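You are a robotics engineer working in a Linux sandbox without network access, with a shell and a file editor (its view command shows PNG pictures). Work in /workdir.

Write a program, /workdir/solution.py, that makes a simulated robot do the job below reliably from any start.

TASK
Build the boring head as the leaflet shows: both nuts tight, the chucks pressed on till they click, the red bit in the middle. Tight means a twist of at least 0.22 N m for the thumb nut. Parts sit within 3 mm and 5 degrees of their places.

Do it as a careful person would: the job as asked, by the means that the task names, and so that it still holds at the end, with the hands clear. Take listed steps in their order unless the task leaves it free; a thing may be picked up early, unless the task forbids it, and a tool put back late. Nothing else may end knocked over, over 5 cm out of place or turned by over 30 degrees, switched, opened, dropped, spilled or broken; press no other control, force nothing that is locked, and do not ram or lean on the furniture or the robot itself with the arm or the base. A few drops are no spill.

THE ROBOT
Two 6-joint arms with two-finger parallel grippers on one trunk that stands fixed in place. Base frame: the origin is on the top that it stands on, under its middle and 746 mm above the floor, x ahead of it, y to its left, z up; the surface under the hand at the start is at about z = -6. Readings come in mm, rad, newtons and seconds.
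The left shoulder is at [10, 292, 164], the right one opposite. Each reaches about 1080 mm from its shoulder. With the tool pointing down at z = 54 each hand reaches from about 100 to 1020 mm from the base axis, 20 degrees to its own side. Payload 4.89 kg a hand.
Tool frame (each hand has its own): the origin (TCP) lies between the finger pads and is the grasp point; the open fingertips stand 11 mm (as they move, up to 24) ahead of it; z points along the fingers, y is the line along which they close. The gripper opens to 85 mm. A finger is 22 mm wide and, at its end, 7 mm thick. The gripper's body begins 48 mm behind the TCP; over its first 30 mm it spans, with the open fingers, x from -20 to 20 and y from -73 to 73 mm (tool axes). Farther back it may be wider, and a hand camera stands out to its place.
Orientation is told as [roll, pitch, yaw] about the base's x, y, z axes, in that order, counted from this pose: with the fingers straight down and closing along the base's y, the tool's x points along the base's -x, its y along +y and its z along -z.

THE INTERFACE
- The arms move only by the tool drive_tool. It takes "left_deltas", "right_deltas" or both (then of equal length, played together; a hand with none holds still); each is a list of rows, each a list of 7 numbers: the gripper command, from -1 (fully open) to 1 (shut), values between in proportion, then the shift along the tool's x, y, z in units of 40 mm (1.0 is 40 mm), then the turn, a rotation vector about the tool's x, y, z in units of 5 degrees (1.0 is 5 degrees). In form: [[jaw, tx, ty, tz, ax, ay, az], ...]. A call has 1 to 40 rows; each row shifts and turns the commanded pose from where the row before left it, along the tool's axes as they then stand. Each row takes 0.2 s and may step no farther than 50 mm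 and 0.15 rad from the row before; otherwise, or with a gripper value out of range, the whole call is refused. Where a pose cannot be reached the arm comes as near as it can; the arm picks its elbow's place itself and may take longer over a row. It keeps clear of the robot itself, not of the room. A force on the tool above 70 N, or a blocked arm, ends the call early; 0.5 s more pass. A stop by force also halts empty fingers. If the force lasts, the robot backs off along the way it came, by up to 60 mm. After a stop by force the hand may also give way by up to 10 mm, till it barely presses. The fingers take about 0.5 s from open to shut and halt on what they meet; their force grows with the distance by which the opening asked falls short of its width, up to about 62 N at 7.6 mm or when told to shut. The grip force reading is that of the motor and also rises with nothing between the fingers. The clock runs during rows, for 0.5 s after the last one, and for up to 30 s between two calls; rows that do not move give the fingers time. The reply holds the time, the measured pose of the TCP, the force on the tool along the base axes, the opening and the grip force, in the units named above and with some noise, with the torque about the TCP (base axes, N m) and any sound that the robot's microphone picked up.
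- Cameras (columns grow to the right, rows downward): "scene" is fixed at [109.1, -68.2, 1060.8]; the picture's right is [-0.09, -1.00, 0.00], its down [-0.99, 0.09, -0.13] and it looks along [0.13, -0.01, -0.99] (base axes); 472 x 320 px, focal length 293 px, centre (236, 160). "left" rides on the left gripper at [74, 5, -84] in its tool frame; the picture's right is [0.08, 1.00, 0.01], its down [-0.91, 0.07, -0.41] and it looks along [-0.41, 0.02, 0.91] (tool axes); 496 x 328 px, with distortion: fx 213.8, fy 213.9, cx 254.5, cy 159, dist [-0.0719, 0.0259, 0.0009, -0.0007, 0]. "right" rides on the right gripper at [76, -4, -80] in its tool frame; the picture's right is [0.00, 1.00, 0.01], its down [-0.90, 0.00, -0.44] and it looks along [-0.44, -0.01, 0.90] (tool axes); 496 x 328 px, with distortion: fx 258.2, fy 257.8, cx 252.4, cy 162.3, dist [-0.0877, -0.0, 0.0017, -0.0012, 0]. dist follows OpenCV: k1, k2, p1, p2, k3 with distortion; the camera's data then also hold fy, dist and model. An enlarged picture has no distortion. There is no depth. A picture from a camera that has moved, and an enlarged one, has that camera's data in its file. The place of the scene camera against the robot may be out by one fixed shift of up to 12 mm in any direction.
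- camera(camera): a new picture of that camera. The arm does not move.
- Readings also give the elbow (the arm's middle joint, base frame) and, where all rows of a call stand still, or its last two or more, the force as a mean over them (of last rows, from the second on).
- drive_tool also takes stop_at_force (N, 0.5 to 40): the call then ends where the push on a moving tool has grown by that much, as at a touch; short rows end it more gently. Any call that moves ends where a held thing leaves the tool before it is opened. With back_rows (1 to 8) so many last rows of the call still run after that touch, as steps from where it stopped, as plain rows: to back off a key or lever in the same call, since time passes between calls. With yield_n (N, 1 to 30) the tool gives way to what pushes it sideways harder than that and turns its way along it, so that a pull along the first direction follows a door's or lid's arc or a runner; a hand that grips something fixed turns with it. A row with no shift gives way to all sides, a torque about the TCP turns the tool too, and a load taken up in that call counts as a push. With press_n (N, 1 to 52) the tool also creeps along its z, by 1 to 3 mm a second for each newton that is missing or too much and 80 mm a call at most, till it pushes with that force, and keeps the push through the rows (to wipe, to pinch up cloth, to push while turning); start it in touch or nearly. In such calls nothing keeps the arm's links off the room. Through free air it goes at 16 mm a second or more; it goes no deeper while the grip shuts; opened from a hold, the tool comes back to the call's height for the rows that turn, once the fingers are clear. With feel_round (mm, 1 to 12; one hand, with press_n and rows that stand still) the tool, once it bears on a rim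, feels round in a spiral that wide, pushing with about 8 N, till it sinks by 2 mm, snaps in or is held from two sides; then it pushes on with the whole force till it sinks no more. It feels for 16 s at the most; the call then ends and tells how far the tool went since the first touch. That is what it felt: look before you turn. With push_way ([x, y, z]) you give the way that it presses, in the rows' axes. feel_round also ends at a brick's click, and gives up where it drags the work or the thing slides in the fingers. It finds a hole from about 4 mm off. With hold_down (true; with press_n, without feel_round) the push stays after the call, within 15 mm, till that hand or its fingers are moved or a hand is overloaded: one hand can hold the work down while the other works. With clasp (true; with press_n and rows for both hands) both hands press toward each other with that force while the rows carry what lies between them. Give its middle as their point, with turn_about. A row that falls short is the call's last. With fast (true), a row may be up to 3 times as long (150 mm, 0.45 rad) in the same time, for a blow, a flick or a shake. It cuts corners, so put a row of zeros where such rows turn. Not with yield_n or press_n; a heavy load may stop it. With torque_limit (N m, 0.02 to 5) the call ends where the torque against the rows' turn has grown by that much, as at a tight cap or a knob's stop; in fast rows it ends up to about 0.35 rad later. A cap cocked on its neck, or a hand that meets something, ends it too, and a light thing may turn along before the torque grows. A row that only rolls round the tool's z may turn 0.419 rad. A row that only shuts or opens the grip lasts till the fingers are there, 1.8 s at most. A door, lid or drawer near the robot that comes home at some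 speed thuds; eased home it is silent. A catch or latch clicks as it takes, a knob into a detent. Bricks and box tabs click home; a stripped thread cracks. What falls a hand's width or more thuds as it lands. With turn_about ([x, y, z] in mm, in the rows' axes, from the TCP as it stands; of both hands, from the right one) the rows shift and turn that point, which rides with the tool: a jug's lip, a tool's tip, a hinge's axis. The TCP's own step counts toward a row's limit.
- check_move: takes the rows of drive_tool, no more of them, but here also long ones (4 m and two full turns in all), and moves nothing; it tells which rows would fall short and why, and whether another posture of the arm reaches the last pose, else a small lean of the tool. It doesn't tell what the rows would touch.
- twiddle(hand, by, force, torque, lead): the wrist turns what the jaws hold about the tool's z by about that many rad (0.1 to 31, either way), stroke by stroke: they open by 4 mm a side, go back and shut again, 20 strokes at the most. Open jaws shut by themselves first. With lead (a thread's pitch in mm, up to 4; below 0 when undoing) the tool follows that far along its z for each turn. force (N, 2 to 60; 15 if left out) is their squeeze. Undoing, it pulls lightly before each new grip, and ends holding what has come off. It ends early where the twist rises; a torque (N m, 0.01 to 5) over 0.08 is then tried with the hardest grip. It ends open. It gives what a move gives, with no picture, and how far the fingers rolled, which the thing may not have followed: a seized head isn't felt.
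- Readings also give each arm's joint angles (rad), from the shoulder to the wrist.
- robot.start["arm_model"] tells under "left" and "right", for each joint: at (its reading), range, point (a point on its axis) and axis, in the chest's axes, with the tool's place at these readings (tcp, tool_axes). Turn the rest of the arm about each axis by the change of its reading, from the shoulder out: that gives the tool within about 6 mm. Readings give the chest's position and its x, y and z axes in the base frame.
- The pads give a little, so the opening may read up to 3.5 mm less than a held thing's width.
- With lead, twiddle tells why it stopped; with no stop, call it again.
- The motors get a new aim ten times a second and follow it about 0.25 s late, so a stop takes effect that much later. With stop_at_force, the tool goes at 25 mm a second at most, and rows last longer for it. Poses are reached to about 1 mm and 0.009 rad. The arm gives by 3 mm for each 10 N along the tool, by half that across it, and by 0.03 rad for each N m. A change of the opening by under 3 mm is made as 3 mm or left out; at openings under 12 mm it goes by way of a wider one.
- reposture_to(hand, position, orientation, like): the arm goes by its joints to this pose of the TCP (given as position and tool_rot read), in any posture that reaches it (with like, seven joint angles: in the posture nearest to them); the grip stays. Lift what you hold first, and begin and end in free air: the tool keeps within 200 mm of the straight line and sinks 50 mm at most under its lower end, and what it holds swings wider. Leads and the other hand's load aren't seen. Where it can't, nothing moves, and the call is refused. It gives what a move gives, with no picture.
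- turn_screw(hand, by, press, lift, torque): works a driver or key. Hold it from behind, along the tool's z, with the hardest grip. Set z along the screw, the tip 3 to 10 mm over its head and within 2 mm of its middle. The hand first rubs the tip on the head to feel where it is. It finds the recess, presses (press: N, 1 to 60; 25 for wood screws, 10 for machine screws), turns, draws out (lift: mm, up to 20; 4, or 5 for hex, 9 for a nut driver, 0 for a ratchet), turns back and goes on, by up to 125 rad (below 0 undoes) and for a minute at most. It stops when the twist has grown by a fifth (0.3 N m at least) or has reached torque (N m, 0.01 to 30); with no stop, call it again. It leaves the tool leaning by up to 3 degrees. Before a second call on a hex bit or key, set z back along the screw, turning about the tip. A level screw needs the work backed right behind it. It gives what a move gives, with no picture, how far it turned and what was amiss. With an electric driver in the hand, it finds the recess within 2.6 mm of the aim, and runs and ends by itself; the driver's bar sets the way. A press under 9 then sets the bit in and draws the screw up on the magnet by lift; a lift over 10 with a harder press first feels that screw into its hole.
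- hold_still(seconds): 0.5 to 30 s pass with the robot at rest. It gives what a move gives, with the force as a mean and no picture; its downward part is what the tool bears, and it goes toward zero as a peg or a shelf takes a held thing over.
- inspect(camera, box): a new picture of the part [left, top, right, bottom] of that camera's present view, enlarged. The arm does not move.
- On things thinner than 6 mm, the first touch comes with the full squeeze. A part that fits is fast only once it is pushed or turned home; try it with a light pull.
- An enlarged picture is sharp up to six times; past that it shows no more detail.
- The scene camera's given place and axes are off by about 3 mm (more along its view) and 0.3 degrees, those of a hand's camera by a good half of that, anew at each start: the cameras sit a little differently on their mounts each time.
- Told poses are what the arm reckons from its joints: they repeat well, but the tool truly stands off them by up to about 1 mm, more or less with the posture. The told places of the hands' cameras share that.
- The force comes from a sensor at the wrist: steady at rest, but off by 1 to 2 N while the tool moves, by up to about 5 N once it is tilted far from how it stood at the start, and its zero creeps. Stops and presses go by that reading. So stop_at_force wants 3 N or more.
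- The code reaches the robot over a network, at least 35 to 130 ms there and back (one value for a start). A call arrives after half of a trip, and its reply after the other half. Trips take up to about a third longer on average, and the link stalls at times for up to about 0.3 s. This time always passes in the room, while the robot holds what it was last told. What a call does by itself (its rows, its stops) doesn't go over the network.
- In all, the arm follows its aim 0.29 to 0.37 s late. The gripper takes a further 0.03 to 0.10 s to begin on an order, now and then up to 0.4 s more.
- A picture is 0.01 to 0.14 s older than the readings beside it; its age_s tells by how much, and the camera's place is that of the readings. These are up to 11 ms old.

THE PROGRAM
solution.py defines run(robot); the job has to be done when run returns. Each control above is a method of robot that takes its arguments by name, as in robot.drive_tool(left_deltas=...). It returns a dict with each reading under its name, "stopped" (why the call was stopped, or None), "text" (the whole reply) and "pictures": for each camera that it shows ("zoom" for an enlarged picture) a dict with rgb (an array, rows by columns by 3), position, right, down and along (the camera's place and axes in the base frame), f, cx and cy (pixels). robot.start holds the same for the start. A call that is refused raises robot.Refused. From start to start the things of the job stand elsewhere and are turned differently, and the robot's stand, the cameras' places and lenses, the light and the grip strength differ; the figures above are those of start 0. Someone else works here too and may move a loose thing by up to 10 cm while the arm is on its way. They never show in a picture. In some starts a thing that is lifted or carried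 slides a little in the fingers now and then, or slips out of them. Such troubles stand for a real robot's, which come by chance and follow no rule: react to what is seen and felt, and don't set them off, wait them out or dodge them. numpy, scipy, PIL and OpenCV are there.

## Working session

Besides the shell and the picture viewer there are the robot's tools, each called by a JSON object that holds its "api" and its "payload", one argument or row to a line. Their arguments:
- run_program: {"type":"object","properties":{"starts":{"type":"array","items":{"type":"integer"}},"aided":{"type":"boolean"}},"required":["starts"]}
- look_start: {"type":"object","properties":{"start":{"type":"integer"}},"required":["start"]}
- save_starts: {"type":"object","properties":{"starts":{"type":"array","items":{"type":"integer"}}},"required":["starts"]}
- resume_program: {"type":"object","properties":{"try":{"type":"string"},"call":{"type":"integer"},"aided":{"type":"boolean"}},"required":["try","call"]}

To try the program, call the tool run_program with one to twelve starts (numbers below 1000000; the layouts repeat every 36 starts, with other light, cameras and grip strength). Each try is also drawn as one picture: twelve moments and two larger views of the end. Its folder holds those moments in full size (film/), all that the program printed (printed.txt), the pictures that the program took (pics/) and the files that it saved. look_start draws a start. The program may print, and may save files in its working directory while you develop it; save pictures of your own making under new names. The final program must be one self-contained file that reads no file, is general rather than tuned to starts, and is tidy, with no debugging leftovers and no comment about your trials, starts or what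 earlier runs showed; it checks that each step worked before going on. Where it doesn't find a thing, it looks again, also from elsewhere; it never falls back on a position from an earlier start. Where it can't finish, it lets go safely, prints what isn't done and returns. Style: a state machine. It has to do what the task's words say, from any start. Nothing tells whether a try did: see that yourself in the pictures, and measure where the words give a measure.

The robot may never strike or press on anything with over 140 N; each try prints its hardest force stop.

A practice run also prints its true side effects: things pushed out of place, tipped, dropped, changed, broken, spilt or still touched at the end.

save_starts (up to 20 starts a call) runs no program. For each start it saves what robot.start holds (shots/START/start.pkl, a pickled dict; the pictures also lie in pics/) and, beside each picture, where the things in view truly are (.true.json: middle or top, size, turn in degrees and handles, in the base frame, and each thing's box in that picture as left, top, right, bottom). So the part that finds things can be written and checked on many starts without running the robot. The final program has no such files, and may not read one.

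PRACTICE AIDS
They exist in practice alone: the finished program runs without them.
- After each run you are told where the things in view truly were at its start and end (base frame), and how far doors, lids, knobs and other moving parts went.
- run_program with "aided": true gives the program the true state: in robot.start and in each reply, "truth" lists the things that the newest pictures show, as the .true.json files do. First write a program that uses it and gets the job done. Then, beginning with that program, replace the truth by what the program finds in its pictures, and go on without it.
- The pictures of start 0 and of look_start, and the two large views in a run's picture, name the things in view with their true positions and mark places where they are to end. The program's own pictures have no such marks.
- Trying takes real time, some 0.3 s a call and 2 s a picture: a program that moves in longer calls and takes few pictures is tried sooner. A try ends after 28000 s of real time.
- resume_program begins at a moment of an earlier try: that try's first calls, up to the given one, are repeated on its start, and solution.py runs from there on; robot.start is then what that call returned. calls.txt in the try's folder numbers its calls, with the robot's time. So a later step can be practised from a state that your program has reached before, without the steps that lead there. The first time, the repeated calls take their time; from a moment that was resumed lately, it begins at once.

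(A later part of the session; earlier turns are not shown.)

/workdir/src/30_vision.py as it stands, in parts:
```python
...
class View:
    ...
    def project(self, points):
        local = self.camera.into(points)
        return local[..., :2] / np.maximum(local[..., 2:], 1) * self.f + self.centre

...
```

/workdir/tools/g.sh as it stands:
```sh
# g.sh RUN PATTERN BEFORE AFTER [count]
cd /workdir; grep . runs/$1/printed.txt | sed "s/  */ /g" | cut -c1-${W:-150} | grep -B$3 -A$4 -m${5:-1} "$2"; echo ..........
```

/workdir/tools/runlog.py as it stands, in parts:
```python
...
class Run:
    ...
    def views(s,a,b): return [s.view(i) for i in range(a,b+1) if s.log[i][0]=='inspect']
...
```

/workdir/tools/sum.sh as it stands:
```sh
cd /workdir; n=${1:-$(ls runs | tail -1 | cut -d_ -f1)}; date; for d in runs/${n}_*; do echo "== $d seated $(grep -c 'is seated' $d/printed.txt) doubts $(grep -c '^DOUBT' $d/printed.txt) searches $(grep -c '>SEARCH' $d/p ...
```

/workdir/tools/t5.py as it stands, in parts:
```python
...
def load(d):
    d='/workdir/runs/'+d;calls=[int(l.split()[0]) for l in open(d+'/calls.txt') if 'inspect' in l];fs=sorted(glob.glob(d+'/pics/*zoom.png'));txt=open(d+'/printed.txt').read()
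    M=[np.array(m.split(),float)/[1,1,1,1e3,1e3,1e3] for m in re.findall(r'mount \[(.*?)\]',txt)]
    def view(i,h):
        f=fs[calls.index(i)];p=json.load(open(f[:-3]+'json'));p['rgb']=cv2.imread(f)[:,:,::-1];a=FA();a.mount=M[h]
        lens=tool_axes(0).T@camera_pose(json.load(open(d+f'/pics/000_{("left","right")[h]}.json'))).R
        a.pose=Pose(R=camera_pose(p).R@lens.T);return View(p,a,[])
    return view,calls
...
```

{"api": "run_program", "payload": {
  "starts": [72,74,75,76,77,78,80,81,82,83,84,85],
  "aided": true
}}

```text
start 72: the program ran to its end; ended at 2122 s after 1048 calls; force stops 0; side effects: none; picture: runs/028_start72/film.png
truly, at the start (base frame, mm): ball bearing middle [461.0, 129.0, -1.0], turned -87.0 degrees; geared spindle middle [256.0, 110.0, 24.0], turned 139.0 degrees; ball bearing middle [353.0, -212.0, -1.0], turned 156.0 degrees; geared spindle middle [388.0, -1.0, 24.0], turned -2.0 degrees; ball bearing middle [383.0, 301.0, -1.0], turned -122.0 degrees; geared spindle middle [437.0, -196.0, 24.0], turned 36.0 degrees; gear cover middle [490.0, -6.0, 8.0], turned 77.0 degrees; quick chuck middle [143.0, -160.0, 3.0], turned -123.0 degrees; quick chuck middle [180.0, -86.0, 3.0], turned -108.0 degrees; quick chuck middle [359.0, -312.0, 3.0], turned -71.0 degrees; thumb nut middle [190.0, 21.0, 1.0], turned -137.0 degrees; thumb nut middle [217.0, -252.0, 1.0], turned -1.0 degrees; head leaflet middle [625.0, -177.0, 137.0], turned -99.0 degrees
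truly, at the end (base frame, mm): ball bearing middle [282.0, -95.0, 22.0], turned -36.0 degrees; ball bearing middle [276.0, -133.0, 22.0], turned 161.0 degrees; geared spindle middle [290.0, -58.0, 47.0], turned -4.0 degrees; ball bearing middle [289.0, -58.0, 22.0], turned -135.0 degrees; geared spindle middle [276.0, -133.0, 47.0], turned 39.0 degrees; black dowel bit middle [276.0, -133.0, 114.0], turned -51.0 degrees; red dowel bit middle [282.0, -95.0, 114.0], turned -87.0 degrees; black dowel bit middle [290.0, -58.0, 114.0], turned -35.0 degrees; gear cover middle [282.0, -96.0, 36.0], turned 79.0 degrees; thick washer middle [298.0, -13.0, 52.0], turned -62.0 degrees; quick chuck middle [282.0, -95.0, 78.0], turned 102.0 degrees; quick chuck middle [276.0, -133.0, 78.0], turned 42.0 degrees; quick chuck middle [290.0, -58.0, 78.0], turned 72.0 degrees; thumb nut middle [267.0, -178.0, 62.0], turned 120.0 degrees; thumb nut middle [297.0, -13.0, 62.0], turned -93.0 degrees

start 74: the program ran to its end; ended at 1761 s after 851 calls; force stops 0; side effects: none; picture: runs/028_start74/film.png
truly, at the start (base frame, mm): ball bearing middle [225.0, 50.0, -2.0], turned 20.0 degrees; geared spindle middle [492.0, 395.0, 22.0], turned 82.0 degrees; ball bearing middle [416.0, -88.0, -2.0], turned -43.0 degrees; geared spindle middle [110.0, 131.0, 22.0], turned 152.0 degrees; ball bearing middle [417.0, 413.0, -2.0], turned 137.0 degrees; geared spindle middle [125.0, 201.0, 22.0], turned -87.0 degrees; black dowel bit middle [317.0, -267.0, 29.0], turned -99.0 degrees; red dowel bit middle [305.0, -341.0, 29.0], turned -99.0 degrees; black dowel bit middle [311.0, -304.0, 29.0], turned -99.0 degrees; gear cover middle [523.0, 152.0,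 7.0], turned 59.0 degrees; thick washer middle [332.0, -178.0, 20.0], turned -99.0 degrees; thick washer middle [325.0, -220.0, 20.0], turned -99.0 degrees; quick chuck middle [230.0, 196.0, 2.0], turned 167.0 degrees; quick chuck middle [398.0, 47.0, 2.0], turned -6.0 degrees; quick chuck middle [490.0, -152.0, 2.0], turned -67.0 degrees; thumb nut middle [245.0, 273.0, 0.0], turned -67.0 degrees
truly, at the end (base frame, mm): geared spindle middle [307.0, -20.0, 46.0], turned -20.0 degrees; ball bearing middle [307.0, -20.0, 21.0], turned -68.0 degrees; ball bearing middle [319.0, 54.0, 21.0], turned 23.0 degrees; black dowel bit middle [307.0, -20.0, 113.0], turned -94.0 degrees; red dowel bit middle [313.0, 17.0, 113.0], turned 11.0 degrees; black dowel bit middle [319.0, 54.0, 113.0], turned -96.0 degrees; gear cover middle [312.0, 17.0, 35.0], turned 81.0 degrees; quick chuck middle [313.0, 17.0, 77.0], turned -99.0 degrees; quick chuck middle [307.0, -20.0, 77.0], turned -61.0 degrees; quick chuck middle [319.0, 54.0, 77.0], turned -151.0 degrees; thumb nut middle [299.0, -65.0, 61.0], turned 81.0 degrees; thumb nut middle [326.0, 99.0, 61.0], turned 12.0 degrees

start 75: the program ran to its end; ended at 2381 s after 1170 calls; force stops 0; side effects: none; picture: runs/028_start75/film.png
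truly, at the start (base frame, mm): ball bearing middle [119.0, -40.0, 1.0], turned 82.0 degrees; geared spindle middle [119.0, 140.0, 25.0], turned -59.0 degrees; ball bearing middle [495.0, 78.0, 1.0], turned -82.0 degrees; geared spindle middle [511.0, 203.0, 25.0], turned -1.0 degrees; ball bearing middle [192.0, 102.0, 1.0], turned 140.0 degrees; geared spindle middle [200.0, 162.0, 25.0], turned -16.0 degrees; gear cover middle [443.0, -168.0, 10.0], turned -116.0 degrees; thick washer middle [353.0, -190.0, 23.0], turned -97.0 degrees; thick washer middle [348.0, -229.0, 23.0], turned -95.0 degrees; quick chuck middle [208.0, -157.0, 5.0], turned 143.0 degrees; quick chuck middle [273.0, -139.0, 5.0], turned 131.0 degrees; quick chuck middle [380.0, -508.0, 5.0], turned 167.0 degrees; thumb nut middle [121.0, 57.0, 3.0], turned 129.0 degrees; thumb nut middle [196.0, -63.0, 3.0], turned 147.0 degrees; head leaflet middle [642.0, -62.0, 138.0], turned -93.0 degrees
truly, at the end (base frame, mm): ball bearing middle [316.0, -31.0, 24.0], turned -71.0 degrees; geared spindle middle [316.0, -31.0, 49.0], turned -16.0 degrees; black dowel bit middle [323.0, 44.0, 116.0], turned -100.0 degrees; red dowel bit middle [319.0, 6.0, 116.0], turned 2.0 degrees; black dowel bit middle [316.0, -31.0, 116.0], turned -36.0 degrees; gear cover middle [319.0, 7.0, 38.0], turned -95.0 degrees; quick chuck middle [316.0, -31.0, 80.0], turned 167.0 degrees; quick chuck middle [319.0, 6.0, 80.0], turned -86.0 degrees; quick chuck middle [323.0, 44.0, 80.0], turned 107.0 degrees; thumb nut middle [327.0, 90.0, 64.0], turned -108.0 degrees; thumb nut middle [312.0, -77.0, 64.0], turned -104.0 degrees

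start 76: the program ran to its end; ended at 3001 s after 1573 calls; force stops 0; side effects: none; picture: runs/028_start76/film.png
truly, at the start (base frame, mm): ball bearing middle [401.0, -195.0, -2.0], turned -74.0 degrees; geared spindle middle [121.0, 125.0, 25.0], turned -98.0 degrees; ball bearing middle [158.0, 218.0, -2.0], turned -35.0 degrees; geared spindle middle [41.0, 195.0, 25.0], turned 24.0 degrees; ball bearing middle [415.0, 212.0, -2.0], turned -156.0 degrees; geared spindle middle [363.0, 125.0, 25.0], turned 39.0 degrees; black dowel bit middle [301.0, -428.0, 33.0], turned -87.0 degrees; red dowel bit middle [296.0, -344.0, 33.0], turned -87.0 degrees; black dowel bit middle [298.0, -386.0, 33.0], turned -87.0 degrees; gear cover middle [380.0, -25.0, 7.0], turned 96.0 degrees; thick washer middle [290.0, -243.0, 22.0], turned -87.0 degrees; thick washer middle [293.0, -309.0, 15.0], turned -81.0 degrees; quick chuck middle [115.0, -177.0, 2.0], turned 18.0 degrees; quick chuck middle [138.0, -51.0, 2.0], turned -11.0 degrees; quick chuck middle [383.0, -345.0, 2.0], turned -176.0 degrees; thumb nut middle [387.0, -283.0, 0.0], turned -170.0 degrees
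truly, at the end (base frame, mm): ball bearing middle [233.0, -108.0, 23.0], turned 58.0 degrees; geared spindle middle [233.0, -108.0, 51.0], turned 126.0 degrees; ball bearing middle [228.0, -24.0, 23.0], turned -180.0 degrees; geared spindle middle [231.0, -66.0, 51.0], turned 4.0 degrees; black dowel bit middle [301.0, -428.0, 33.0], turned -87.0 degrees; red dowel bit middle [298.0, -138.0, -3.0], turned 2.0 degrees; black dowel bit middle [233.0, -109.0, 126.0], turned 43.0 degrees; gear cover middle [231.0, -66.0, 39.0], turned 93.0 degrees; thick washer middle [236.0, -160.0, 57.0], turned -84.0 degrees; thick washer middle [226.0, 27.0, 57.0], turned 13.0 degrees; quick chuck middle [233.0, -108.0, 86.0], turned 131.0 degrees; quick chuck middle [228.0, -24.0, 86.0], turned -155.0 degrees; quick chuck middle [231.0, -66.0, 86.0], turned -19.0 degrees; thumb nut middle [225.0, 27.0, 68.0], turned -57.0 degrees; thumb nut middle [236.0, -159.0, 68.0], turned 50.0 degrees; head leaflet middle [575.0, -102.0, 132.0], turned -91.0 degrees

start 77: the program ran to its end; ended at 2446 s after 1161 calls; force stops 0; side effects: none; picture: runs/028_start77/film.png
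truly, at the start (base frame, mm): geared spindle middle [214.0, 252.0, 26.0], turned -94.0 degrees; ball bearing middle [97.0, -155.0, -1.0], turned -129.0 degrees; geared spindle middle [159.0, 157.0, 26.0], turned -138.0 degrees; ball bearing middle [98.0, -45.0, -1.0], turned -96.0 degrees; geared spindle middle [445.0, 164.0, 26.0], turned 29.0 degrees; gear cover middle [443.0, -80.0, 8.0], turned 136.0 degrees; thick washer middle [330.0, -216.0, 24.0], turned -91.0 degrees; thick washer middle [328.0, -268.0, 23.0], turned -89.0 degrees; quick chuck middle [412.0, -265.0, 3.0], turned -50.0 degrees; quick chuck middle [186.0, -267.0, 3.0], turned 160.0 degrees; quick chuck middle [265.0, -334.0, 3.0], turned 62.0 degrees; thumb nut middle [186.0, 47.0, 1.0], turned 66.0 degrees; thumb nut middle [168.0, -154.0, 1.0], turned 134.0 degrees; head leaflet middle [659.0, -15.0, 121.0], turned -93.0 degrees
truly, at the end (base frame, mm): geared spindle middle [290.0, -34.0, 53.0], turned 43.0 degrees; black dowel bit middle [287.0, -77.0, 130.0], turned -81.0 degrees; red dowel bit middle [289.0, -34.0, 130.0], turned -81.0 degrees; black dowel bit middle [292.0, 10.0, 130.0], turned 66.0 degrees; gear cover middle [289.0, -33.0, 41.0], turned 87.0 degrees; thick washer middle [284.0, -129.0, 59.0], turned -95.0 degrees; quick chuck middle [290.0, -34.0, 89.0], turned 117.0 degrees; quick chuck middle [287.0, -77.0, 89.0], turned -130.0 degrees; quick chuck middle [292.0, 10.0, 89.0], turned -57.0 degrees; thumb nut middle [295.0, 61.0, 70.0], turned 34.0 degrees; thumb nut middle [284.0, -129.0, 70.0], turned -9.0 degrees

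start 78: the program ran to its end; ended at 2714 s after 1292 calls; force stops 0; side effects: none; picture: runs/028_start78/film.png
truly, at the start (base frame, mm): ball bearing middle [189.0, 147.0, 5.0], turned 13.0 degrees; geared spindle middle [204.0, 270.0, 30.0], turned -144.0 degrees; ball bearing middle [89.0, -36.0, 5.0], turned -71.0 degrees; geared spindle middle [421.0, 209.0, 30.0], turned 154.0 degrees; geared spindle middle [34.0, 184.0, 30.0], turned 101.0 degrees; black dowel bit middle [271.0, -247.0, 38.0], turned -96.0 degrees; red dowel bit middle [264.0, -324.0, 38.0], turned -96.0 degrees; black dowel bit middle [268.0, -285.0, 38.0], turned -96.0 degrees; gear cover middle [386.0, 13.0, 14.0], turned -94.0 degrees; thick washer middle [285.0, -153.0, 28.0], turned -96.0 degrees; thick washer middle [276.0, -198.0, 28.0], turned -96.0 degrees; quick chuck middle [442.0, 317.0, 9.0], turned -110.0 degrees; quick chuck middle [31.0, 120.0, 9.0], turned 117.0 degrees; quick chuck middle [155.0, -233.0, 9.0], turned 2.0 degrees; thumb nut middle [149.0, 77.0, 7.0], turned -171.0 degrees; thumb nut middle [230.0, -126.0, 7.0], turned -34.0 degrees
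truly, at the end (base frame, mm): geared spindle middle [250.0, 37.0, 55.0], turned 105.0 degrees; black dowel bit middle [245.0, -2.0, 124.0], turned -88.0 degrees; red dowel bit middle [250.0, 37.0, 124.0], turned -151.0 degrees; black dowel bit middle [254.0, 76.0, 124.0], turned 3.0 degrees; gear cover middle [249.0, 38.0, 44.0], turned -96.0 degrees; quick chuck middle [250.0, 37.0, 87.0], turned 39.0 degrees; quick chuck middle [245.0, -2.0, 87.0], turned -66.0 degrees; quick chuck middle [253.0, 76.0, 87.0], turned -85.0 degrees; thumb nut middle [241.0, -49.0, 70.0], turned 77.0 degrees; thumb nut middle [258.0, 122.0, 70.0], turned -172.0 degrees

start 80: the program ran to its end; ended at 1380 s after 994 calls; force stops 0; side effects: none; picture: runs/028_start80/film.png
truly, at the start (base frame, mm): ball bearing middle [400.0, -34.0, -2.0], turned 120.0 degrees; geared spindle middle [206.0, 300.0, 24.0], turned 4.0 degrees; ball bearing middle [220.0, 115.0, -2.0], turned -142.0 degrees; geared spindle middle [97.0, 146.0, 24.0], turned 17.0 degrees; ball bearing middle [201.0, 191.0, -2.0], turned 108.0 degrees; geared spindle middle [341.0, 51.0, 24.0], turned 67.0 degrees; black dowel bit middle [325.0, -254.0, 32.0], turned -93.0 degrees; red dowel bit middle [323.0, -295.0, 32.0], turned -93.0 degrees; black dowel bit middle [321.0, -336.0, 32.0], turned -93.0 degrees; gear cover middle [452.0, 178.0, 7.0], turned 83.0 degrees; thick washer middle [330.0, -161.0, 21.0], turned -92.0 degrees; thick washer middle [328.0, -202.0, 22.0], turned -93.0 degrees; quick chuck middle [144.0, -150.0, 2.0], turned 72.0 degrees; quick chuck middle [419.0, -259.0, 2.0], turned -47.0 degrees; quick chuck middle [168.0, 58.0, 2.0], turned -71.0 degrees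; thumb nut middle [490.0, -59.0, 0.0], turned -33.0 degrees
truly, at the end (base frame, mm): ball bearing middle [286.0, -12.0, 23.0], turned 72.0 degrees; geared spindle middle [286.0, -12.0, 50.0], turned -60.0 degrees; geared spindle middle [288.0, 29.0, 50.0], turned -2.0 degrees; geared spindle middle [290.0, 70.0, 50.0], turned 8.0 degrees; black dowel bit middle [325.0, -254.0, 32.0], turned -93.0 degrees; red dowel bit middle [323.0, -295.0, 32.0], turned -93.0 degrees; black dowel bit middle [321.0, -336.0, 32.0], turned -93.0 degrees; gear cover middle [426.0, 86.0, 7.0], turned 91.0 degrees; thick washer middle [330.0, -161.0, 21.0], turned -92.0 degrees; thick washer middle [328.0, -202.0, 22.0], turned -93.0 degrees; quick chuck middle [144.0, -150.0, 2.0], turned 72.0 degrees; quick chuck middle [419.0, -259.0, 2.0], turned -47.0 degrees; quick chuck middle [168.0, 58.0, 2.0], turned -71.0 degrees; thumb nut middle [426.0, -108.0, 0.0], turned 160.0 degrees; thumb nut middle [193.0, 375.0, 0.0], turned -32.0 degrees

start 81: the program ran to its end; ended at 2473 s after 1506 calls; force stops 0; side effects: none; picture: runs/028_start81/film.png
truly, at the start (base frame, mm): ball bearing middle [280.0, -199.0, 0.0], turned -83.0 degrees; geared spindle middle [135.0, 166.0, 24.0], turned 131.0 degrees; ball bearing middle [264.0, 450.0, 0.0], turned 121.0 degrees; geared spindle middle [194.0, 229.0, 24.0], turned -173.0 degrees; ball bearing middle [261.0, -293.0, 0.0], turned -77.0 degrees; geared spindle middle [97.0, 291.0, 24.0], turned -53.0 degrees; gear cover middle [395.0, 256.0, 8.0], turned -94.0 degrees; quick chuck middle [494.0, -188.0, 4.0], turned 91.0 degrees; quick chuck middle [433.0, 118.0, 4.0], turned 81.0 degrees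; quick chuck middle [268.0, -379.0, 4.0], turned -127.0 degrees; thumb nut middle [84.0, -39.0, 2.0], turned -31.0 degrees; thumb nut middle [127.0, -85.0, 2.0], turned -27.0 degrees; head leaflet middle [633.0, 82.0, 120.0], turned -80.0 degrees
truly, at the end (base frame, mm): red dowel bit middle [392.0, -264.0, 31.0], turned -82.0 degrees; black dowel bit middle [397.0, -301.0, 31.0], turned -82.0 degrees; gear cover middle [304.0, 5.0, 36.0], turned -82.0 degrees; quick chuck middle [494.0, -188.0, 4.0], turned 91.0 degrees; quick chuck middle [433.0, 118.0, 4.0], turned 81.0 degrees; quick chuck middle [268.0, -379.0, 4.0], turned -127.0 degrees; thumb nut middle [84.0, -39.0, 2.0], turned -31.0 degrees; thumb nut middle [198.0, -48.0, 8.0], turned 0.0 degrees

start 82: the program ran to its end; ended at 1887 s after 1324 calls; force stops 0; side effects: none; picture: runs/028_start82/film.png
truly, at the start (base frame, mm): ball bearing middle [334.0, 224.0, 1.0], turned 24.0 degrees; geared spindle middle [387.0, 375.0, 27.0], turned -95.0 degrees; ball bearing middle [242.0, -195.0, 1.0], turned -50.0 degrees; geared spindle middle [187.0, 298.0, 27.0], turned 20.0 degrees; ball bearing middle [186.0, 204.0, 1.0], turned 78.0 degrees; geared spindle middle [124.0, 70.0, 27.0], turned 87.0 degrees; black dowel bit middle [367.0, -238.0, 35.0], turned -77.0 degrees; red dowel bit middle [376.0, -278.0, 35.0], turned -77.0 degrees; black dowel bit middle [386.0, -318.0, 35.0], turned -77.0 degrees; gear cover middle [380.0, -5.0, 10.0], turned -96.0 degrees; thick washer middle [345.0, -143.0, 25.0], turned -77.0 degrees; thick washer middle [356.0, -188.0, 25.0], turned -77.0 degrees; quick chuck middle [468.0, 2.0, 5.0], turned -30.0 degrees; quick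 chuck middle [76.0, 36.0, 5.0], turned -88.0 degrees; quick chuck middle [452.0, -139.0, 5.0], turned -44.0 degrees; thumb nut middle [134.0, 190.0, 3.0], turned -150.0 degrees
truly, at the end (base frame, mm):

start 83: the program ran to its end; ended at 2173 s after 1006 calls; force stops 0; side effects: none; picture: runs/028_start83/film.png
truly, at the start (base frame, mm): ball bearing middle [103.0, 211.0, 4.0], turned 94.0 degrees; geared spindle middle [281.0, 311.0, 29.0], turned 177.0 degrees; ball bearing middle [198.0, -100.0, 4.0], turned 124.0 degrees; geared spindle middle [205.0, 181.0, 29.0], turned -135.0 degrees; ball bearing middle [591.0, 272.0, 4.0], turned 81.0 degrees; geared spindle middle [475.0, 311.0, 29.0], turned -78.0 degrees; gear cover middle [414.0, 18.0, 13.0], turned -75.0 degrees; quick chuck middle [418.0, -145.0, 8.0], turned -1.0 degrees; quick chuck middle [388.0, -232.0, 8.0], turned -128.0 degrees; quick chuck middle [93.0, -309.0, 8.0], turned -151.0 degrees; thumb nut middle [450.0, 127.0, 6.0], turned -171.0 degrees; thumb nut middle [281.0, 382.0, 6.0], turned -5.0 degrees; head leaflet middle [604.0, -81.0, 137.0], turned -93.0 degrees
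truly, at the end (base frame, mm): ball bearing middle [283.0, 30.0, 27.0], turned 73.0 degrees; geared spindle middle [274.0, -46.0, 52.0], turned -87.0 degrees; black dowel bit middle [274.0, -45.0, 120.0], turned -88.0 degrees; red dowel bit middle [278.0, -7.0, 120.0], turned 15.0 degrees; black dowel bit middle [283.0, 30.0, 120.0], turned -90.0 degrees; gear cover middle [279.0, -8.0, 41.0], turned -97.0 degrees; quick chuck middle [274.0, -46.0, 83.0], turned -150.0 degrees; quick chuck middle [278.0, -8.0, 83.0], turned -117.0 degrees; quick chuck middle [283.0, 30.0, 83.0], turned 52.0 degrees; thumb nut middle [268.0, -91.0, 67.0], turned -66.0 degrees; thumb nut middle [289.0, 76.0, 67.0], turned 94.0 degrees

start 84: the program ran to its end; ended at 2358 s after 1137 calls; force stops 2, the hardest at 70 N; side effects: none; picture: runs/028_start84/film.png
truly, at the start (base frame, mm): ball bearing middle [537.0, 143.0, -1.0], turned -48.0 degrees; geared spindle middle [522.0, 205.0, 26.0], turned -2.0 degrees; ball bearing middle [236.0, 72.0, -1.0], turned -11.0 degrees; geared spindle middle [169.0, 145.0, 26.0], turned -4.0 degrees; ball bearing middle [519.0, -11.0, -1.0], turned 33.0 degrees; geared spindle middle [133.0, 30.0, 26.0], turned -130.0 degrees; black dowel bit middle [288.0, -284.0, 34.0], turned -101.0 degrees; red dowel bit middle [271.0, -368.0, 34.0], turned -101.0 degrees; black dowel bit middle [280.0, -326.0, 34.0], turned -101.0 degrees; gear cover middle [401.0, -264.0, 9.0], turned 103.0 degrees; thick washer middle [308.0, -184.0, 24.0], turned -101.0 degrees; thick washer middle [299.0, -231.0, 24.0], turned -101.0 degrees; quick chuck middle [458.0, -30.0, 3.0], turned 54.0 degrees; quick chuck middle [387.0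, 4.0, 3.0], turned 168.0 degrees; quick chuck middle [117.0, -147.0, 3.0], turned 80.0 degrees; thumb nut middle [262.0, 369.0, 1.0], turned 116.0 degrees
truly, at the end (base frame, mm): ball bearing middle [286.0, -41.0, 25.0], turned -59.0 degrees; geared spindle middle [286.0, -40.0, 53.0], turned -61.0 degrees; ball bearing middle [294.0, 1.0, 25.0], turned 22.0 degrees; black dowel bit middle [286.0, -40.0, 128.0], turned -88.0 degrees; red dowel bit middle [295.0, 1.0, 128.0], turned -67.0 degrees; black dowel bit middle [303.0, 43.0, 128.0], turned -67.0 degrees; gear cover middle [294.0, 1.0, 41.0], turned 79.0 degrees; thick washer middle [275.0, -91.0, 59.0], turned -78.0 degrees; quick chuck middle [294.0, 1.0, 88.0], turned -123.0 degrees; quick chuck middle [286.0, -40.0, 88.0], turned -138.0 degrees; quick chuck middle [303.0, 43.0, 88.0], turned -15.0 degrees; thumb nut middle [313.0, 94.0, 70.0], turned -107.0 degrees; thumb nut middle [276.0, -91.0, 70.0], turned -37.0 degrees

start 85: the program ran to its end; ended at 2529 s after 1206 calls; force stops 0; side effects: none; picture: runs/028_start85/film.png
truly, at the start (base frame, mm): ball bearing middle [245.0, -106.0, 2.0], turned 85.0 degrees; geared spindle middle [83.0, 170.0, 26.0], turned 151.0 degrees; geared spindle middle [179.0, 165.0, 26.0], turned 125.0 degrees; ball bearing middle [408.0, -276.0, 2.0], turned 125.0 degrees; geared spindle middle [98.0, -7.0, 26.0], turned 149.0 degrees; black dowel bit middle [367.0, -366.0, 33.0], turned -89.0 degrees; red dowel bit middle [368.0, -404.0, 33.0], turned -89.0 degrees; black dowel bit middle [369.0, -442.0, 33.0], turned -89.0 degrees; gear cover middle [441.0, -71.0, 10.0], turned -89.0 degrees; thick washer middle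 [365.0, -276.0, 23.0], turned -89.0 degrees; thick washer middle [366.0, -319.0, 23.0], turned -89.0 degrees; quick chuck middle [231.0, -266.0, 6.0], turned -176.0 degrees; quick chuck middle [436.0, 148.0, 6.0], turned -167.0 degrees; quick chuck middle [136.0, -44.0, 6.0], turned 17.0 degrees; thumb nut middle [175.0, -249.0, 4.0], turned -68.0 degrees; thumb nut middle [237.0, 183.0, 4.0], turned -158.0 degrees
truly, at the end (base frame, mm): ball bearing middle [311.0, -50.0, 24.0], turned -173.0 degrees; black dowel bit middle [313.0, -125.0, 116.0], turned 93.0 degrees; red dowel bit middle [311.0, -88.0, 116.0], turned -150.0 degrees; black dowel bit middle [311.0, -50.0, 116.0], turned 32.0 degrees; gear cover middle [312.0, -88.0, 39.0], turned -89.0 degrees; thick washer middle [313.0, -171.0, 55.0], turned -59.0 degrees; thick washer middle [310.0, -4.0, 55.0], turned -14.0 degrees; quick chuck middle [311.0, -88.0, 80.0], turned 84.0 degrees; quick chuck middle [313.0, -126.0, 80.0], turned 24.0 degrees; quick chuck middle [311.0, -50.0, 80.0], turned 106.0 degrees; thumb nut middle [309.0, -5.0, 64.0], turned 24.0 degrees; thumb nut middle [313.0, -171.0, 64.0], turned -40.0 degrees
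```

```bash
cd /workdir && sh tools/sum.sh 028 | grep -v "let go"
```

```text
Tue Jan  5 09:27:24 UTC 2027
== runs/028_start72 seated 17 doubts 3 searches 8 END sim 2122s real 3099s cpu 398s
1 FLIPPED: bearing 0.78 [491.9 181.4   5.9] t90 y-150
1 FLIPPED: chuck 0.71 [173.7 -66.4  15.5] t180 y-90
1 DROPPED: bearing 0.75 [490.  180.4  60.9] t90 y-152
1 INSERT: the spindle stands 15.5 mm over its seat
1 INSERT: the spindle stands 15.6 mm over its seat
1 PICK: the spindle has slipped from the fingers
1 DROPPED: spindle 0.74 [283.4   3.4 128. ] t0 y19
1 DROPPED: washer 0.79 [ 336.6 -183.    93.9] t1 y62
1 DROPPED: nut 0.74 [ 217.4 -252.1   57.2] t1 y-0
1 PICK: the chuck has slipped from the fingers
== runs/028_start74 seated 17 doubts 2 searches 2 END sim 1761s real 2224s cpu 260s
1 PICK: the nut has slipped from the fingers
1 DROPPED: washer 0.82 [299.4 -66.2  83. ] t0 y-9
1 PICK: the nut has slipped from the fingers
1 DROPPED: nut 0.75 [398.8 -21.8  55.8] t0 y-0
1 DROPPED: chuck 0.72 [433.3  43.4  71.2] t9 y86
1 DROPPED: chuck 0.71 [ 489.3 -152.5   74.4] t93 y114
== runs/028_start75 seated 17 doubts 8 searches 10 END sim 2381s real 3522s cpu 509s
1 FLIPPED: bearing 0.86 [ 105.4 -174.3    7.7] t90 y-60
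1 FLIPPED: nut 0.77 [193.4 -28.1   9.3] t90 y-30
1 DROPPED: washer 0.81 [368.8 -36.8  95.4] t0 y-3
1 DROPPED: nut 0.73 [195.2  -3.5  33. ] t0 y-120
1 DROPPED: chuck 0.80 [316.  -31.2 123.2] t0 y-35
1 DROPPED: chuck 0.74 [ 472.7 -217.5  508.1] t28 y-36
1 DROPPED: black bit 0.75 [ 343.2 -276.5   88.3] t0 y-0
1 DROPPED: red bit 0.72 [ 338.5 -314.7   90. ] t0 y0
1 DROPPED: black bit 0.70 [322.1  45.  146.4] t0 y10
== runs/028_start76 seated 15 doubts 13 searches 97 END sim 3000s real 4107s cpu 684s
1 FLIPPED: bearing 0.78 [ 404.5 -471.8    5.3] t90 y-0
1 APPROACH: the right hand has no way to take the chuck
1 DROPPED: bearing 0.76 [228.4 -23.4  41.8] t0 y-12
1 DROPPED: spindle 0.72 [ 41.3 194.5  81.5] t0 y13
1 DROPPED: nut 0.72 [264.5  -6.8 107.2] t0 y3
1 DROPPED: chuck 0.70 [138.3 -51.1  57. ] t93 y171
1 DROPPED: chuck 0.72 [ 388.4 -281.1   73.7] t91 y-15
1 DROPPED: black bit 0.67 [ 298.1 -386.4   89.1] t0 y-0
1 DOUBT:  black bit 0.53 [ 299.7 -386.1   44.5] t1 y0
1 DROPPED: red bit 0.67 [ 306.7 -264.2  169.3] t1 y26
1 APPROACH: the right hand has no way to take the red bit
1 APPROACH: the left hand has no way to take the red bit
1 APPROACH: the right hand has no way to take the red bit
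1 APPROACH: the left hand has no way to take the red bit
1 DOUBT:  red bit 0.58 [ 298.  -136.6   -3. ] t91 y-88
1 SystemError: dev limit
== runs/028_start77 seated 17 doubts 8 searches 16 END sim 2446s real 3561s cpu 580s
1 FLIPPED: bearing 0.85 [173.9 -72.4   5.9] t90 y-180
1 FLIPPED: nut 0.73 [171.9  63.9   8. ] t90 y-150
1 DROPPED: spindle 0.76 [272.8 168.2 131. ] t0 y3
1 DROPPED: nut 0.66 [145.1  50.   80.3] t90 y-150
1 DROPPED: chuck 0.75 [345.1 -67.  133.3] t0 y5
1 DROPPED: chuck 0.73 [ 264.5 -333.6   59.8] t93 y-123
1 DROPPED: black bit 0.72 [ 321.  -359.9  102.4] t0 y0
1 DOUBT:  black bit 0.51 [ 321.9 -360.1   49.6] t0 y1
== runs/028_start78 seated 17 doubts 7 searches 14 END sim 2714s real 4059s cpu 747s
1 FLIPPED: bearing 0.80 [ 153.2 -156.3   12. ] t90 y-0
1 APPROACH: the right hand has no way to take the chuck
1 DROPPED: bearing 0.81 [250.2  36.6  46.9] t0 y39
1 DROPPED: bearing 0.84 [152.7 165.3  60.6] t0 y0
1 DROPPED: spindle 0.72 [253.6  74.6 134.4] t0 y-51
1 DROPPED: nut 0.75 [230.2 -26.9 107.7] t0 y-30
1 INSERT: the nut has slipped from the fingers
1 DROPPED: chuck 0.76 [313.6  12.5 129.8] t1 y-22
1 DROPPED: red bit 0.72 [ 297.2 -272.5  165.1] t1 y5
== runs/028_start80 seated 6 doubts 2 searches 99 END sim 1380s real 2027s cpu 329s
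1 FLIPPED: nut 0.74 [ 423.8 -104.8    7.2] t90 y30
1 FLIPPED: nut 0.69 [ 426.1 -108.5    0.6] t180 y120
1 DROPPED: spindle 0.79 [290.3  70.2  83.7] t0 y19
1 DROPPED: spindle 0.79 [ 97.1 145.8  78.9] t0 y6
1 DROPPED: cover 0.82 [289.   27.8 120.4] t0 y88
1 SystemError: dev limit
== runs/028_start81 seated 8 doubts 34 searches 133 END sim 2473s real 3862s cpu 873s
1 FLIPPED: bearing 0.79 [ 240.6 -175.3    7.8] t90 y-150
1 FLIPPED: nut 0.76 [195.6 -48.5   8.4] t90 y0
1 DROPPED: spindle 0.77 [134.3 165.4  94.2] t0 y7
1 DROPPED: cover 0.86 [380.6 150.1 112.9] t0 y91
1 DROPPED: washer 0.79 [ 350.7 -126.    93.2] t0 y19
1 DROPPED: washer 0.81 [359.5 -91.6  92.5] t0 y15
1 APPROACH: the left hand has no way to take the washer
1 DOUBT:  washer 0.52 [320.8 118.9  -3. ] t0 y0
1 DOUBT:  washer 0.50 [319.8 118.6   0.1] t19 y-142
1 SystemError: dev limit
== runs/028_start82 seated 6 doubts 2 searches 137 END sim 1887s real 2857s cpu 464s
1 FLIPPED: bearing 0.78 [ 168.3 -125.7    8.3] t90 y60
1 FLIPPED: chuck 0.72 [ 258.4 -191.5   18.8] t180 y-30
1 DROPPED: spindle 0.68 [386.5 374.8  83.3] t0 y6
1 DROPPED: cover 0.84 [255.9  24.1 123. ] t0 y103
1 SystemError: dev limit
== runs/028_start83 seated 17 doubts 6 searches 14 END sim 2173s real 3379s cpu 545s
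1 FLIPPED: bearing 0.83 [ 153.5 -134.1   11.5] t90 y-8
1 FLIPPED: chuck 0.72 [ 363.5 -128.9   21. ] t180 y90
1 DROPPED: chuck 0.70 [ 362.9 -128.6   75.1] t180 y-84
1 DROPPED: chuck 0.71 [312.4 -45.9 161.7] t0 y97
== runs/028_start84 seated 17 doubts 6 searches 13 END sim 2358s real 3625s cpu 627s
1 FLIPPED: bearing 0.81 [443.5  87.2   5.6] t90 y-150
1 FLIPPED: nut 0.74 [381.9 -90.3   8. ] t90 y150
1 DROPPED: bearing 0.69 [447.2  81.5  28.4] t0 y-135
1 DROPPED: bearing 0.72 [436.5 103.5  68.4] t42 y-128
1 DROPPED: spindle 0.74 [302.2  43.3  86.4] t0 y-12
1 DROPPED: spindle 0.72 [423.6  63.1 129.9] t0 y-21
1 INSERT: the cover has slipped from the fingers
1   #593 dr press10 p[275.7 -91.5  80.8] F[1 1 1] o22.8 the force on the tool passed its limit at 70 N (the readings are from after the stop) 
1 DROPPED: chuck 0.75 [421.4  36.6  73.5] t91 y94
1 DROPPED: chuck 0.74 [405.4 -24.1  88.2] t1 y0
1 DROPPED: chuck 0.78 [ 115.4 -146.8   58.5] t91 y-100
1 PICK: the chuck has slipped from the fingers
1   #983 dr stop_4 p[ 163.5 -104.5   20.2] F[ 0  1 -2] o17.5 the force on the tool passed its limit at 70 N (the readings are from after the stop) 
== runs/028_start85 seated 17 doubts 6 searches 7 END sim 2529s real 3597s cpu 515s
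1 FLIPPED: bearing 0.85 [ 195.2 -113.6    8.5] t90 y180
1 FLIPPED: chuck 0.71 [258.3 101.6  18. ] t180 y30
1 DROPPED: bearing 0.83 [311.4 -87.4  41.6] t0 y-44
1 DROPPED: spindle 0.81 [ 83.3 169.5  81. ] t0 y5
1 LAY_DOWN: the spindle has slipped from the fingers
1 PICK: the cover has slipped from the fingers
1 INSERT: the washer has slipped from the fingers
1 DROPPED: nut 0.74 [ 174.5 -248.4   75.6] t0 y-0
1 DROPPED: chuck 0.79 [ 311.5 -125.8  122.4] t0 y-14
1 DROPPED: black bit 0.76 [ 353.  -213.4  157.2] t0 y49
1 INSERT: the red bit has slipped from the fingers
```

View /workdir/runs/028_start80/film.png

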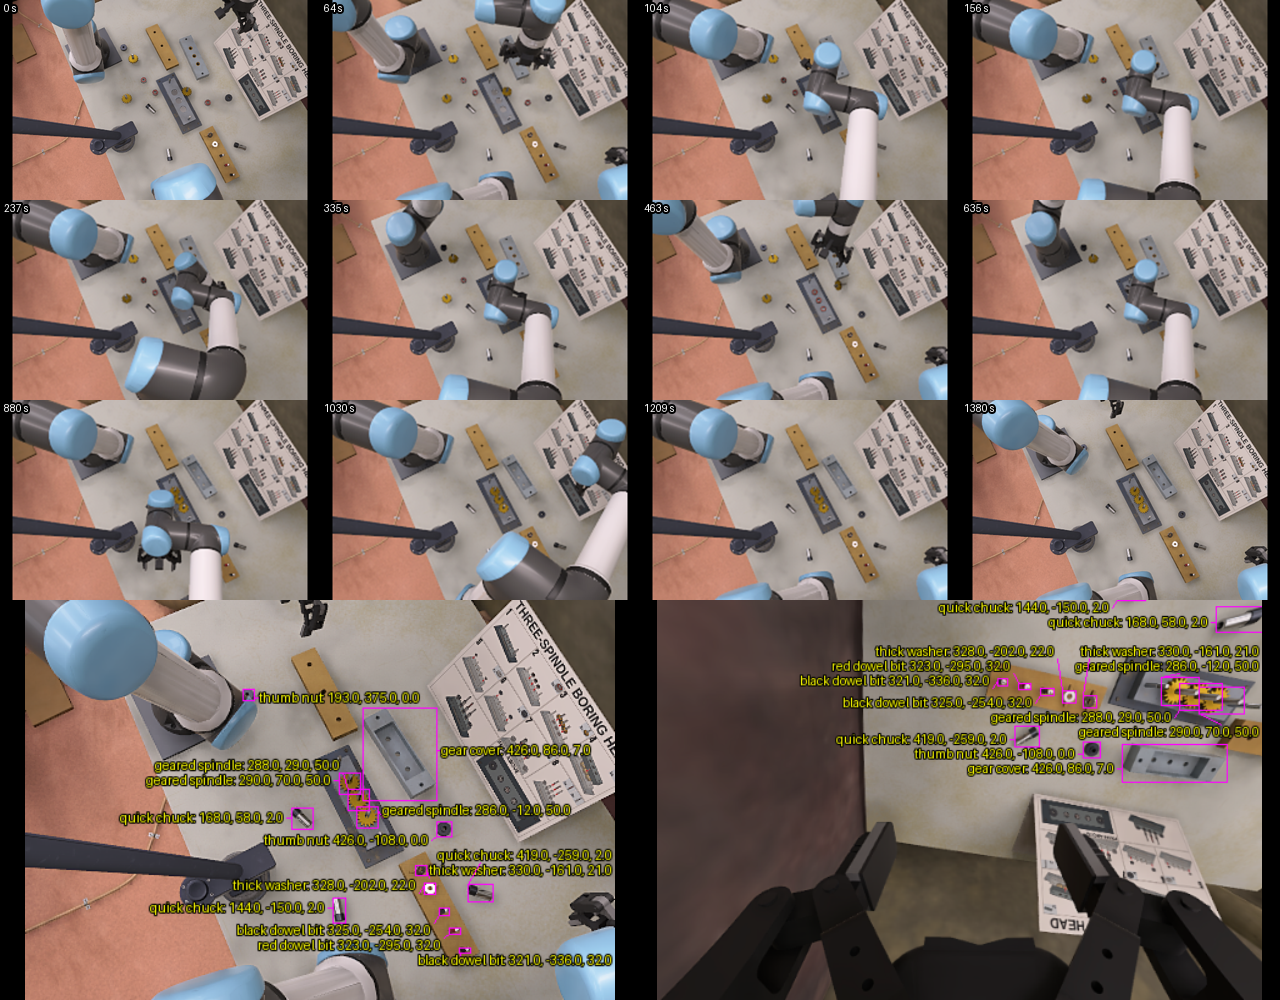

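```bash
cd /workdir && export OMP_NUM_THREADS=1 OPENBLAS_NUM_THREADS=1; for s in 80 82; do W=170 sh tools/g.sh 028_start$s 'DROPPED: cover' 1 16; done; cat > /tmp/t.py <<'EOF'
exec(open('/workdir/tools/replay.py').read())
ims=[]
for s in (80,82):
    r=Run(f'028_start{s}');c=int(re.findall(r'#(\d+) >RECOVER . cover',r.txt)[0])
    V=r.views(c,c+60);T=None
    for v in V:
        t=r.log[v.i][2]['truth'];t=t['things'] if isinstance(t,dict) else t
        x=[x for x in t if x['name']=='gear cover']
        if x: T=x[0]
    print(T)
    V=sorted(V,key=lambda v:norm(v.project(np.array(T['centre']))-v.size/2))[:2]
    ims.append(np.hstack([cv2.resize(v.rgb[:,:,::-1],(600,397)) for v in V]))
cv2.imwrite('/tmp/v.png',np.vstack(ims))
EOF
python3 /tmp/t.py
```

```text
728s #454 >INSERT r cover
DROPPED: cover 0.82 [289. 27.8 120.4] t0 y88
INSERT: let go
731s #457 >RECOVER r cover
733s #460 >EXAMINE r cover
 plans 6 0.2s 1.6 (56, 8, 0, 0) o72 True
 plans 6 0.2s 1.2 (56, 8, 0, 0) o72 True
 confirm cover 0.36 [288.2 28.6 39.5] t0 y88 moved [0. 0. 0.] TRUE[137.8 57.4 -32.5] t180
DOUBT: cover 0.36 [288.2 28.6 39.5] t0 y88
749s #468 >SEARCH l cover
 found LACKS ['cover']
752s #474 >SEARCH l cover
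 found black bit 0.65 [ 320.8 -337.9 32.6] t0 y-0 LACKS ['cover']
755s #480 >SEARCH l cover
 found LACKS ['cover']
760s #486 >SEARCH l cover
 found LACKS ['cover']
765s #492 >SEARCH l cover
..........
1084s #695 >INSERT r cover
DROPPED: cover 0.84 [255.9 24.1 123. ] t0 y103
INSERT: let go
1087s #698 >RECOVER r cover
1090s #701 >EXAMINE r cover
 plans 6 0.1s 1.6 (56, 8, 0, 0) o72 True
 plans 6 0.1s 1.2 (56, 8, 0, 0) o72 True
 confirm cover 0.00 [255.5 25.1 42. ] t0 y103 moved [0. 0. 0.] 
DOUBT: cover 0.00 [255.5 25.1 42. ] t0 y103
1106s #709 >SEARCH l cover
 found LACKS ['cover']
1109s #715 >SEARCH l cover
 found LACKS ['cover']
1113s #721 >SEARCH l cover
 found LACKS ['cover']
1117s #727 >SEARCH l cover
 found LACKS ['cover']
1123s #733 >SEARCH l cover
..........
{'name': 'gear cover', 'centre': [426.0, 86.0, 7.0], 'size': [206.0, 58.0, 31.0], 'yaw': 91.0, 'tilt': 180, 'foot_top_z': [-8.0, 23.0]}
NoneTraceback (most recent call last):
  File "/tmp/t.py", line 11, in <module>
    V=sorted(V,key=lambda v:norm(v.project(np.array(T['centre']))-v.size/2))[:2]
      ~~~~~~^^^^^^^^^^^^^^^^^^^^^^^^^^^^^^^^^^^^^^^^^^^^^^^^^^^^^^^^^^^^^^^^
  File "/tmp/t.py", line 11, in <lambda>
    V=sorted(V,key=lambda v:norm(v.project(np.array(T['centre']))-v.size/2))[:2]
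                                                    ~^^^^^^^^^^
TypeError: 'NoneType' object is not subscriptable
```

View /workdir/runs/028_start82/film.png

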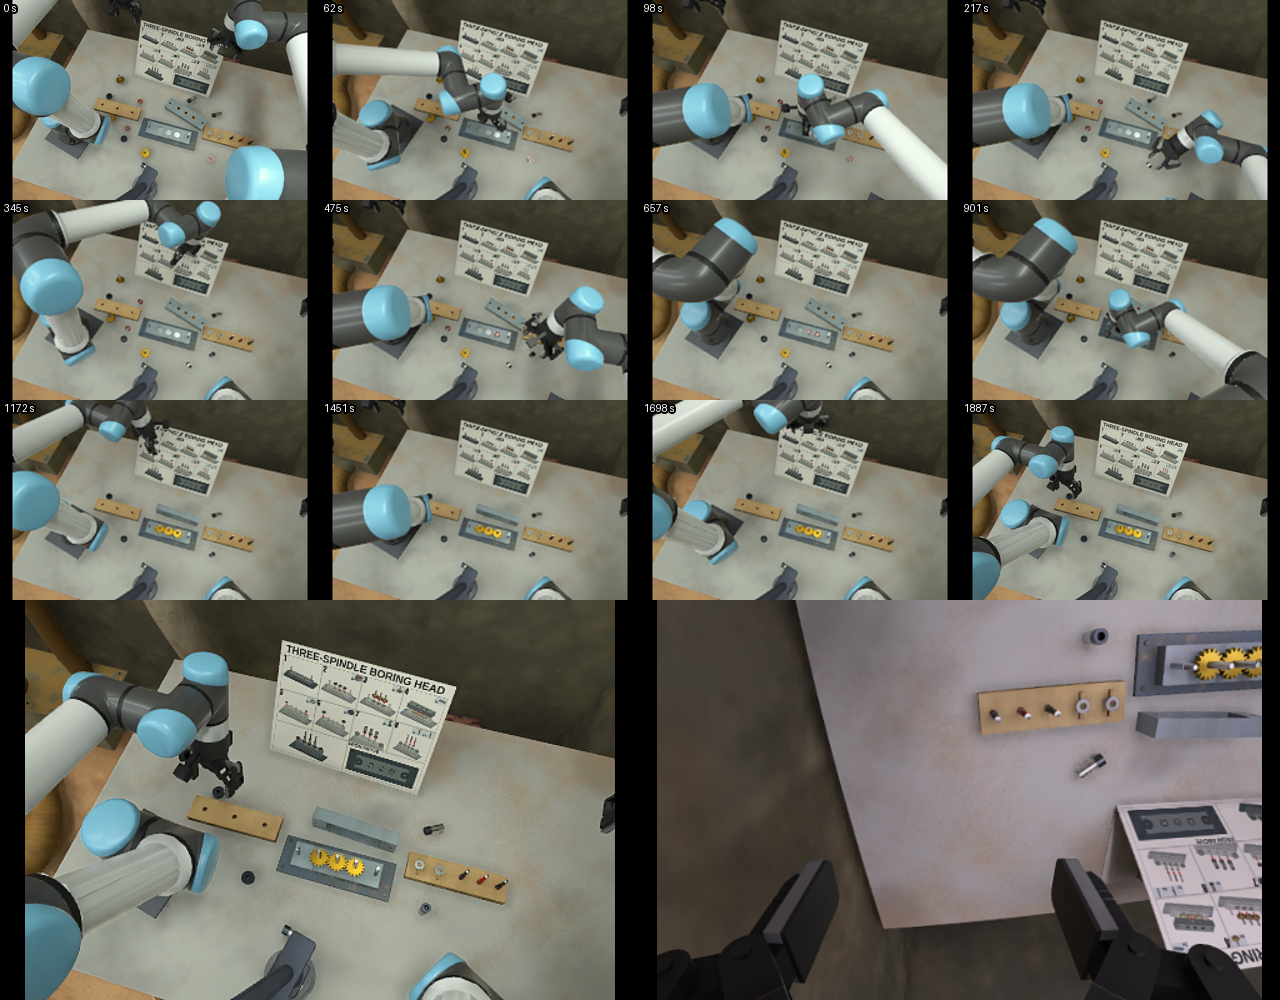

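```bash
cd /workdir && export OMP_NUM_THREADS=1 OPENBLAS_NUM_THREADS=1; cat > /tmp/t.py <<'EOF'
# natural slips: which part, how long after the grip, how high, how far from the pick place
import glob,pickle,re,numpy as np,collections
C=collections.Counter();n=0
for d in sorted(glob.glob('runs/02[0-8]_*')+glob.glob('runs/01[3-9]_*')):
    try: L=pickle.load(open(d+'/log.pkl','rb'));assert len(L[0])==3 and len(L)>300
    except Exception: continue
    t=open(d+'/printed.txt').read();S=[(int(a),b,c) for a,b,c in re.findall(r'#(\d+) >(\w+) . (.*)',t)];n+=1;o=[]
    for i,(nm,k,e) in enumerate(L):
        if 'held thing left' in (e.get('stopped') or ''):
            h='left' if 'left_deltas' in k else 'right';g=next(j for j in range(i-1,0,-1) if L[j][0]=='drive_tool' and len(L[j][1].get(h+'_deltas',[]))==1 and L[j][1][h+'_deltas'][0][0]>.99)
            s=[x for x in S if x[0]<i]
            if not s: continue
            s=s[-1];dp=np.array(e[h+'_position'])-L[g][2][h+'_position'];C[s[2]]+=1
            o.append(f"{s[2][:5]} {e['time_s']-L[g][2]['time_s']:.1f}s up{dp[2]:.0f} off{np.linalg.norm(dp[:2]):.0f}")
    if o: print(d[5:],'; '.join(o))
print(n,C)
EOF
python3 /tmp/t.py
```

```text
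019_start1 spind 1.4s up73 off1; nut 3.2s up109 off105
019_start5 chuck 1.5s up72 off0; chuck 1.4s up72 off0
019_start8 beari 3.1s up107 off64
020_start1 chuck 8.4s up43 off13; chuck 6.0s up72 off33; chuck 1.3s up55 off1
020_start15 beari 4.5s up71 off131; chuck 5.8s up108 off283
020_start5 chuck 6.9s up71 off165
020_start8 spind 4.2s up103 off84; spind 10.2s up72 off151; chuck 1.5s up54 off1
021_start15 chuck 8.7s up72 off77
021_start17 chuck 1.1s up55 off0; chuck 1.3s up54 off2; chuck 1.3s up55 off1
022_start15 chuck 7.5s up72 off39; chuck 4.4s up30 off1
022_start17 nut 1.2s up54 off1; chuck 2.6s up71 off3
023_start39 spind 1.3s up55 off0
023_start42 spind 1.2s up54 off1; chuck 7.2s up72 off104
023_start44 beari 1.3s up53 off1; spind 1.4s up55 off0; chuck 1.6s up56 off1; chuck 2.8s up72 off0; chuck 1.3s up55 off0
023_start50 beari 4.7s up107 off72; chuck 6.1s up72 off60
025_start20 cover 1.3s up54 off0; chuck 1.6s up55 off0; chuck 2.9s up72 off0
025_start21 beari 1.3s up55 off0; chuck 1.7s up54 off0
025_start26 chuck 11.0s up105 off133
025_start27 black 1.2s up55 off1; black 1.4s up55 off1
025_start28 spind 4.3s up104 off138
025_start29 chuck 4.2s up72 off11
025_start31 beari 1.3s up55 off1
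027_start34 red b 6.0s up132 off305
027_start35 spind 6.0s up104 off248; chuck 5.3s up106 off109
027_start60 chuck 1.4s up56 off1; chuck 4.7s up72 off113
027_start63 beari 4.5s up71 off191
027_start65 washe 11.5s up176 off133
027_start79 chuck 1.3s up55 off1
027_start90 spind 1.3s up55 off1; chuck 1.3s up54 off0; red b 18.5s up89 off169
028_start72 spind 1.2s up56 off1; chuck 1.1s up54 off1
028_start74 nut 1.6s up57 off1; nut 1.7s up54 off1
028_start78 nut 3.9s up100 off50
028_start84 cover 3.9s up116 off38; chuck 2.4s up72 off1
028_start85 spind 6.9s up72 off85; cover 1.5s up56 off1; washe 3.6s up72 off91; red b 6.1s up123 off207
95 Counter({'chuck': 32, 'spindle': 10, 'bearing': 7, 'nut': 5, 'cover': 3, 'red bit': 3, 'black bit': 2, 'washer': 2, 'spindle in its bearing': 1})
```

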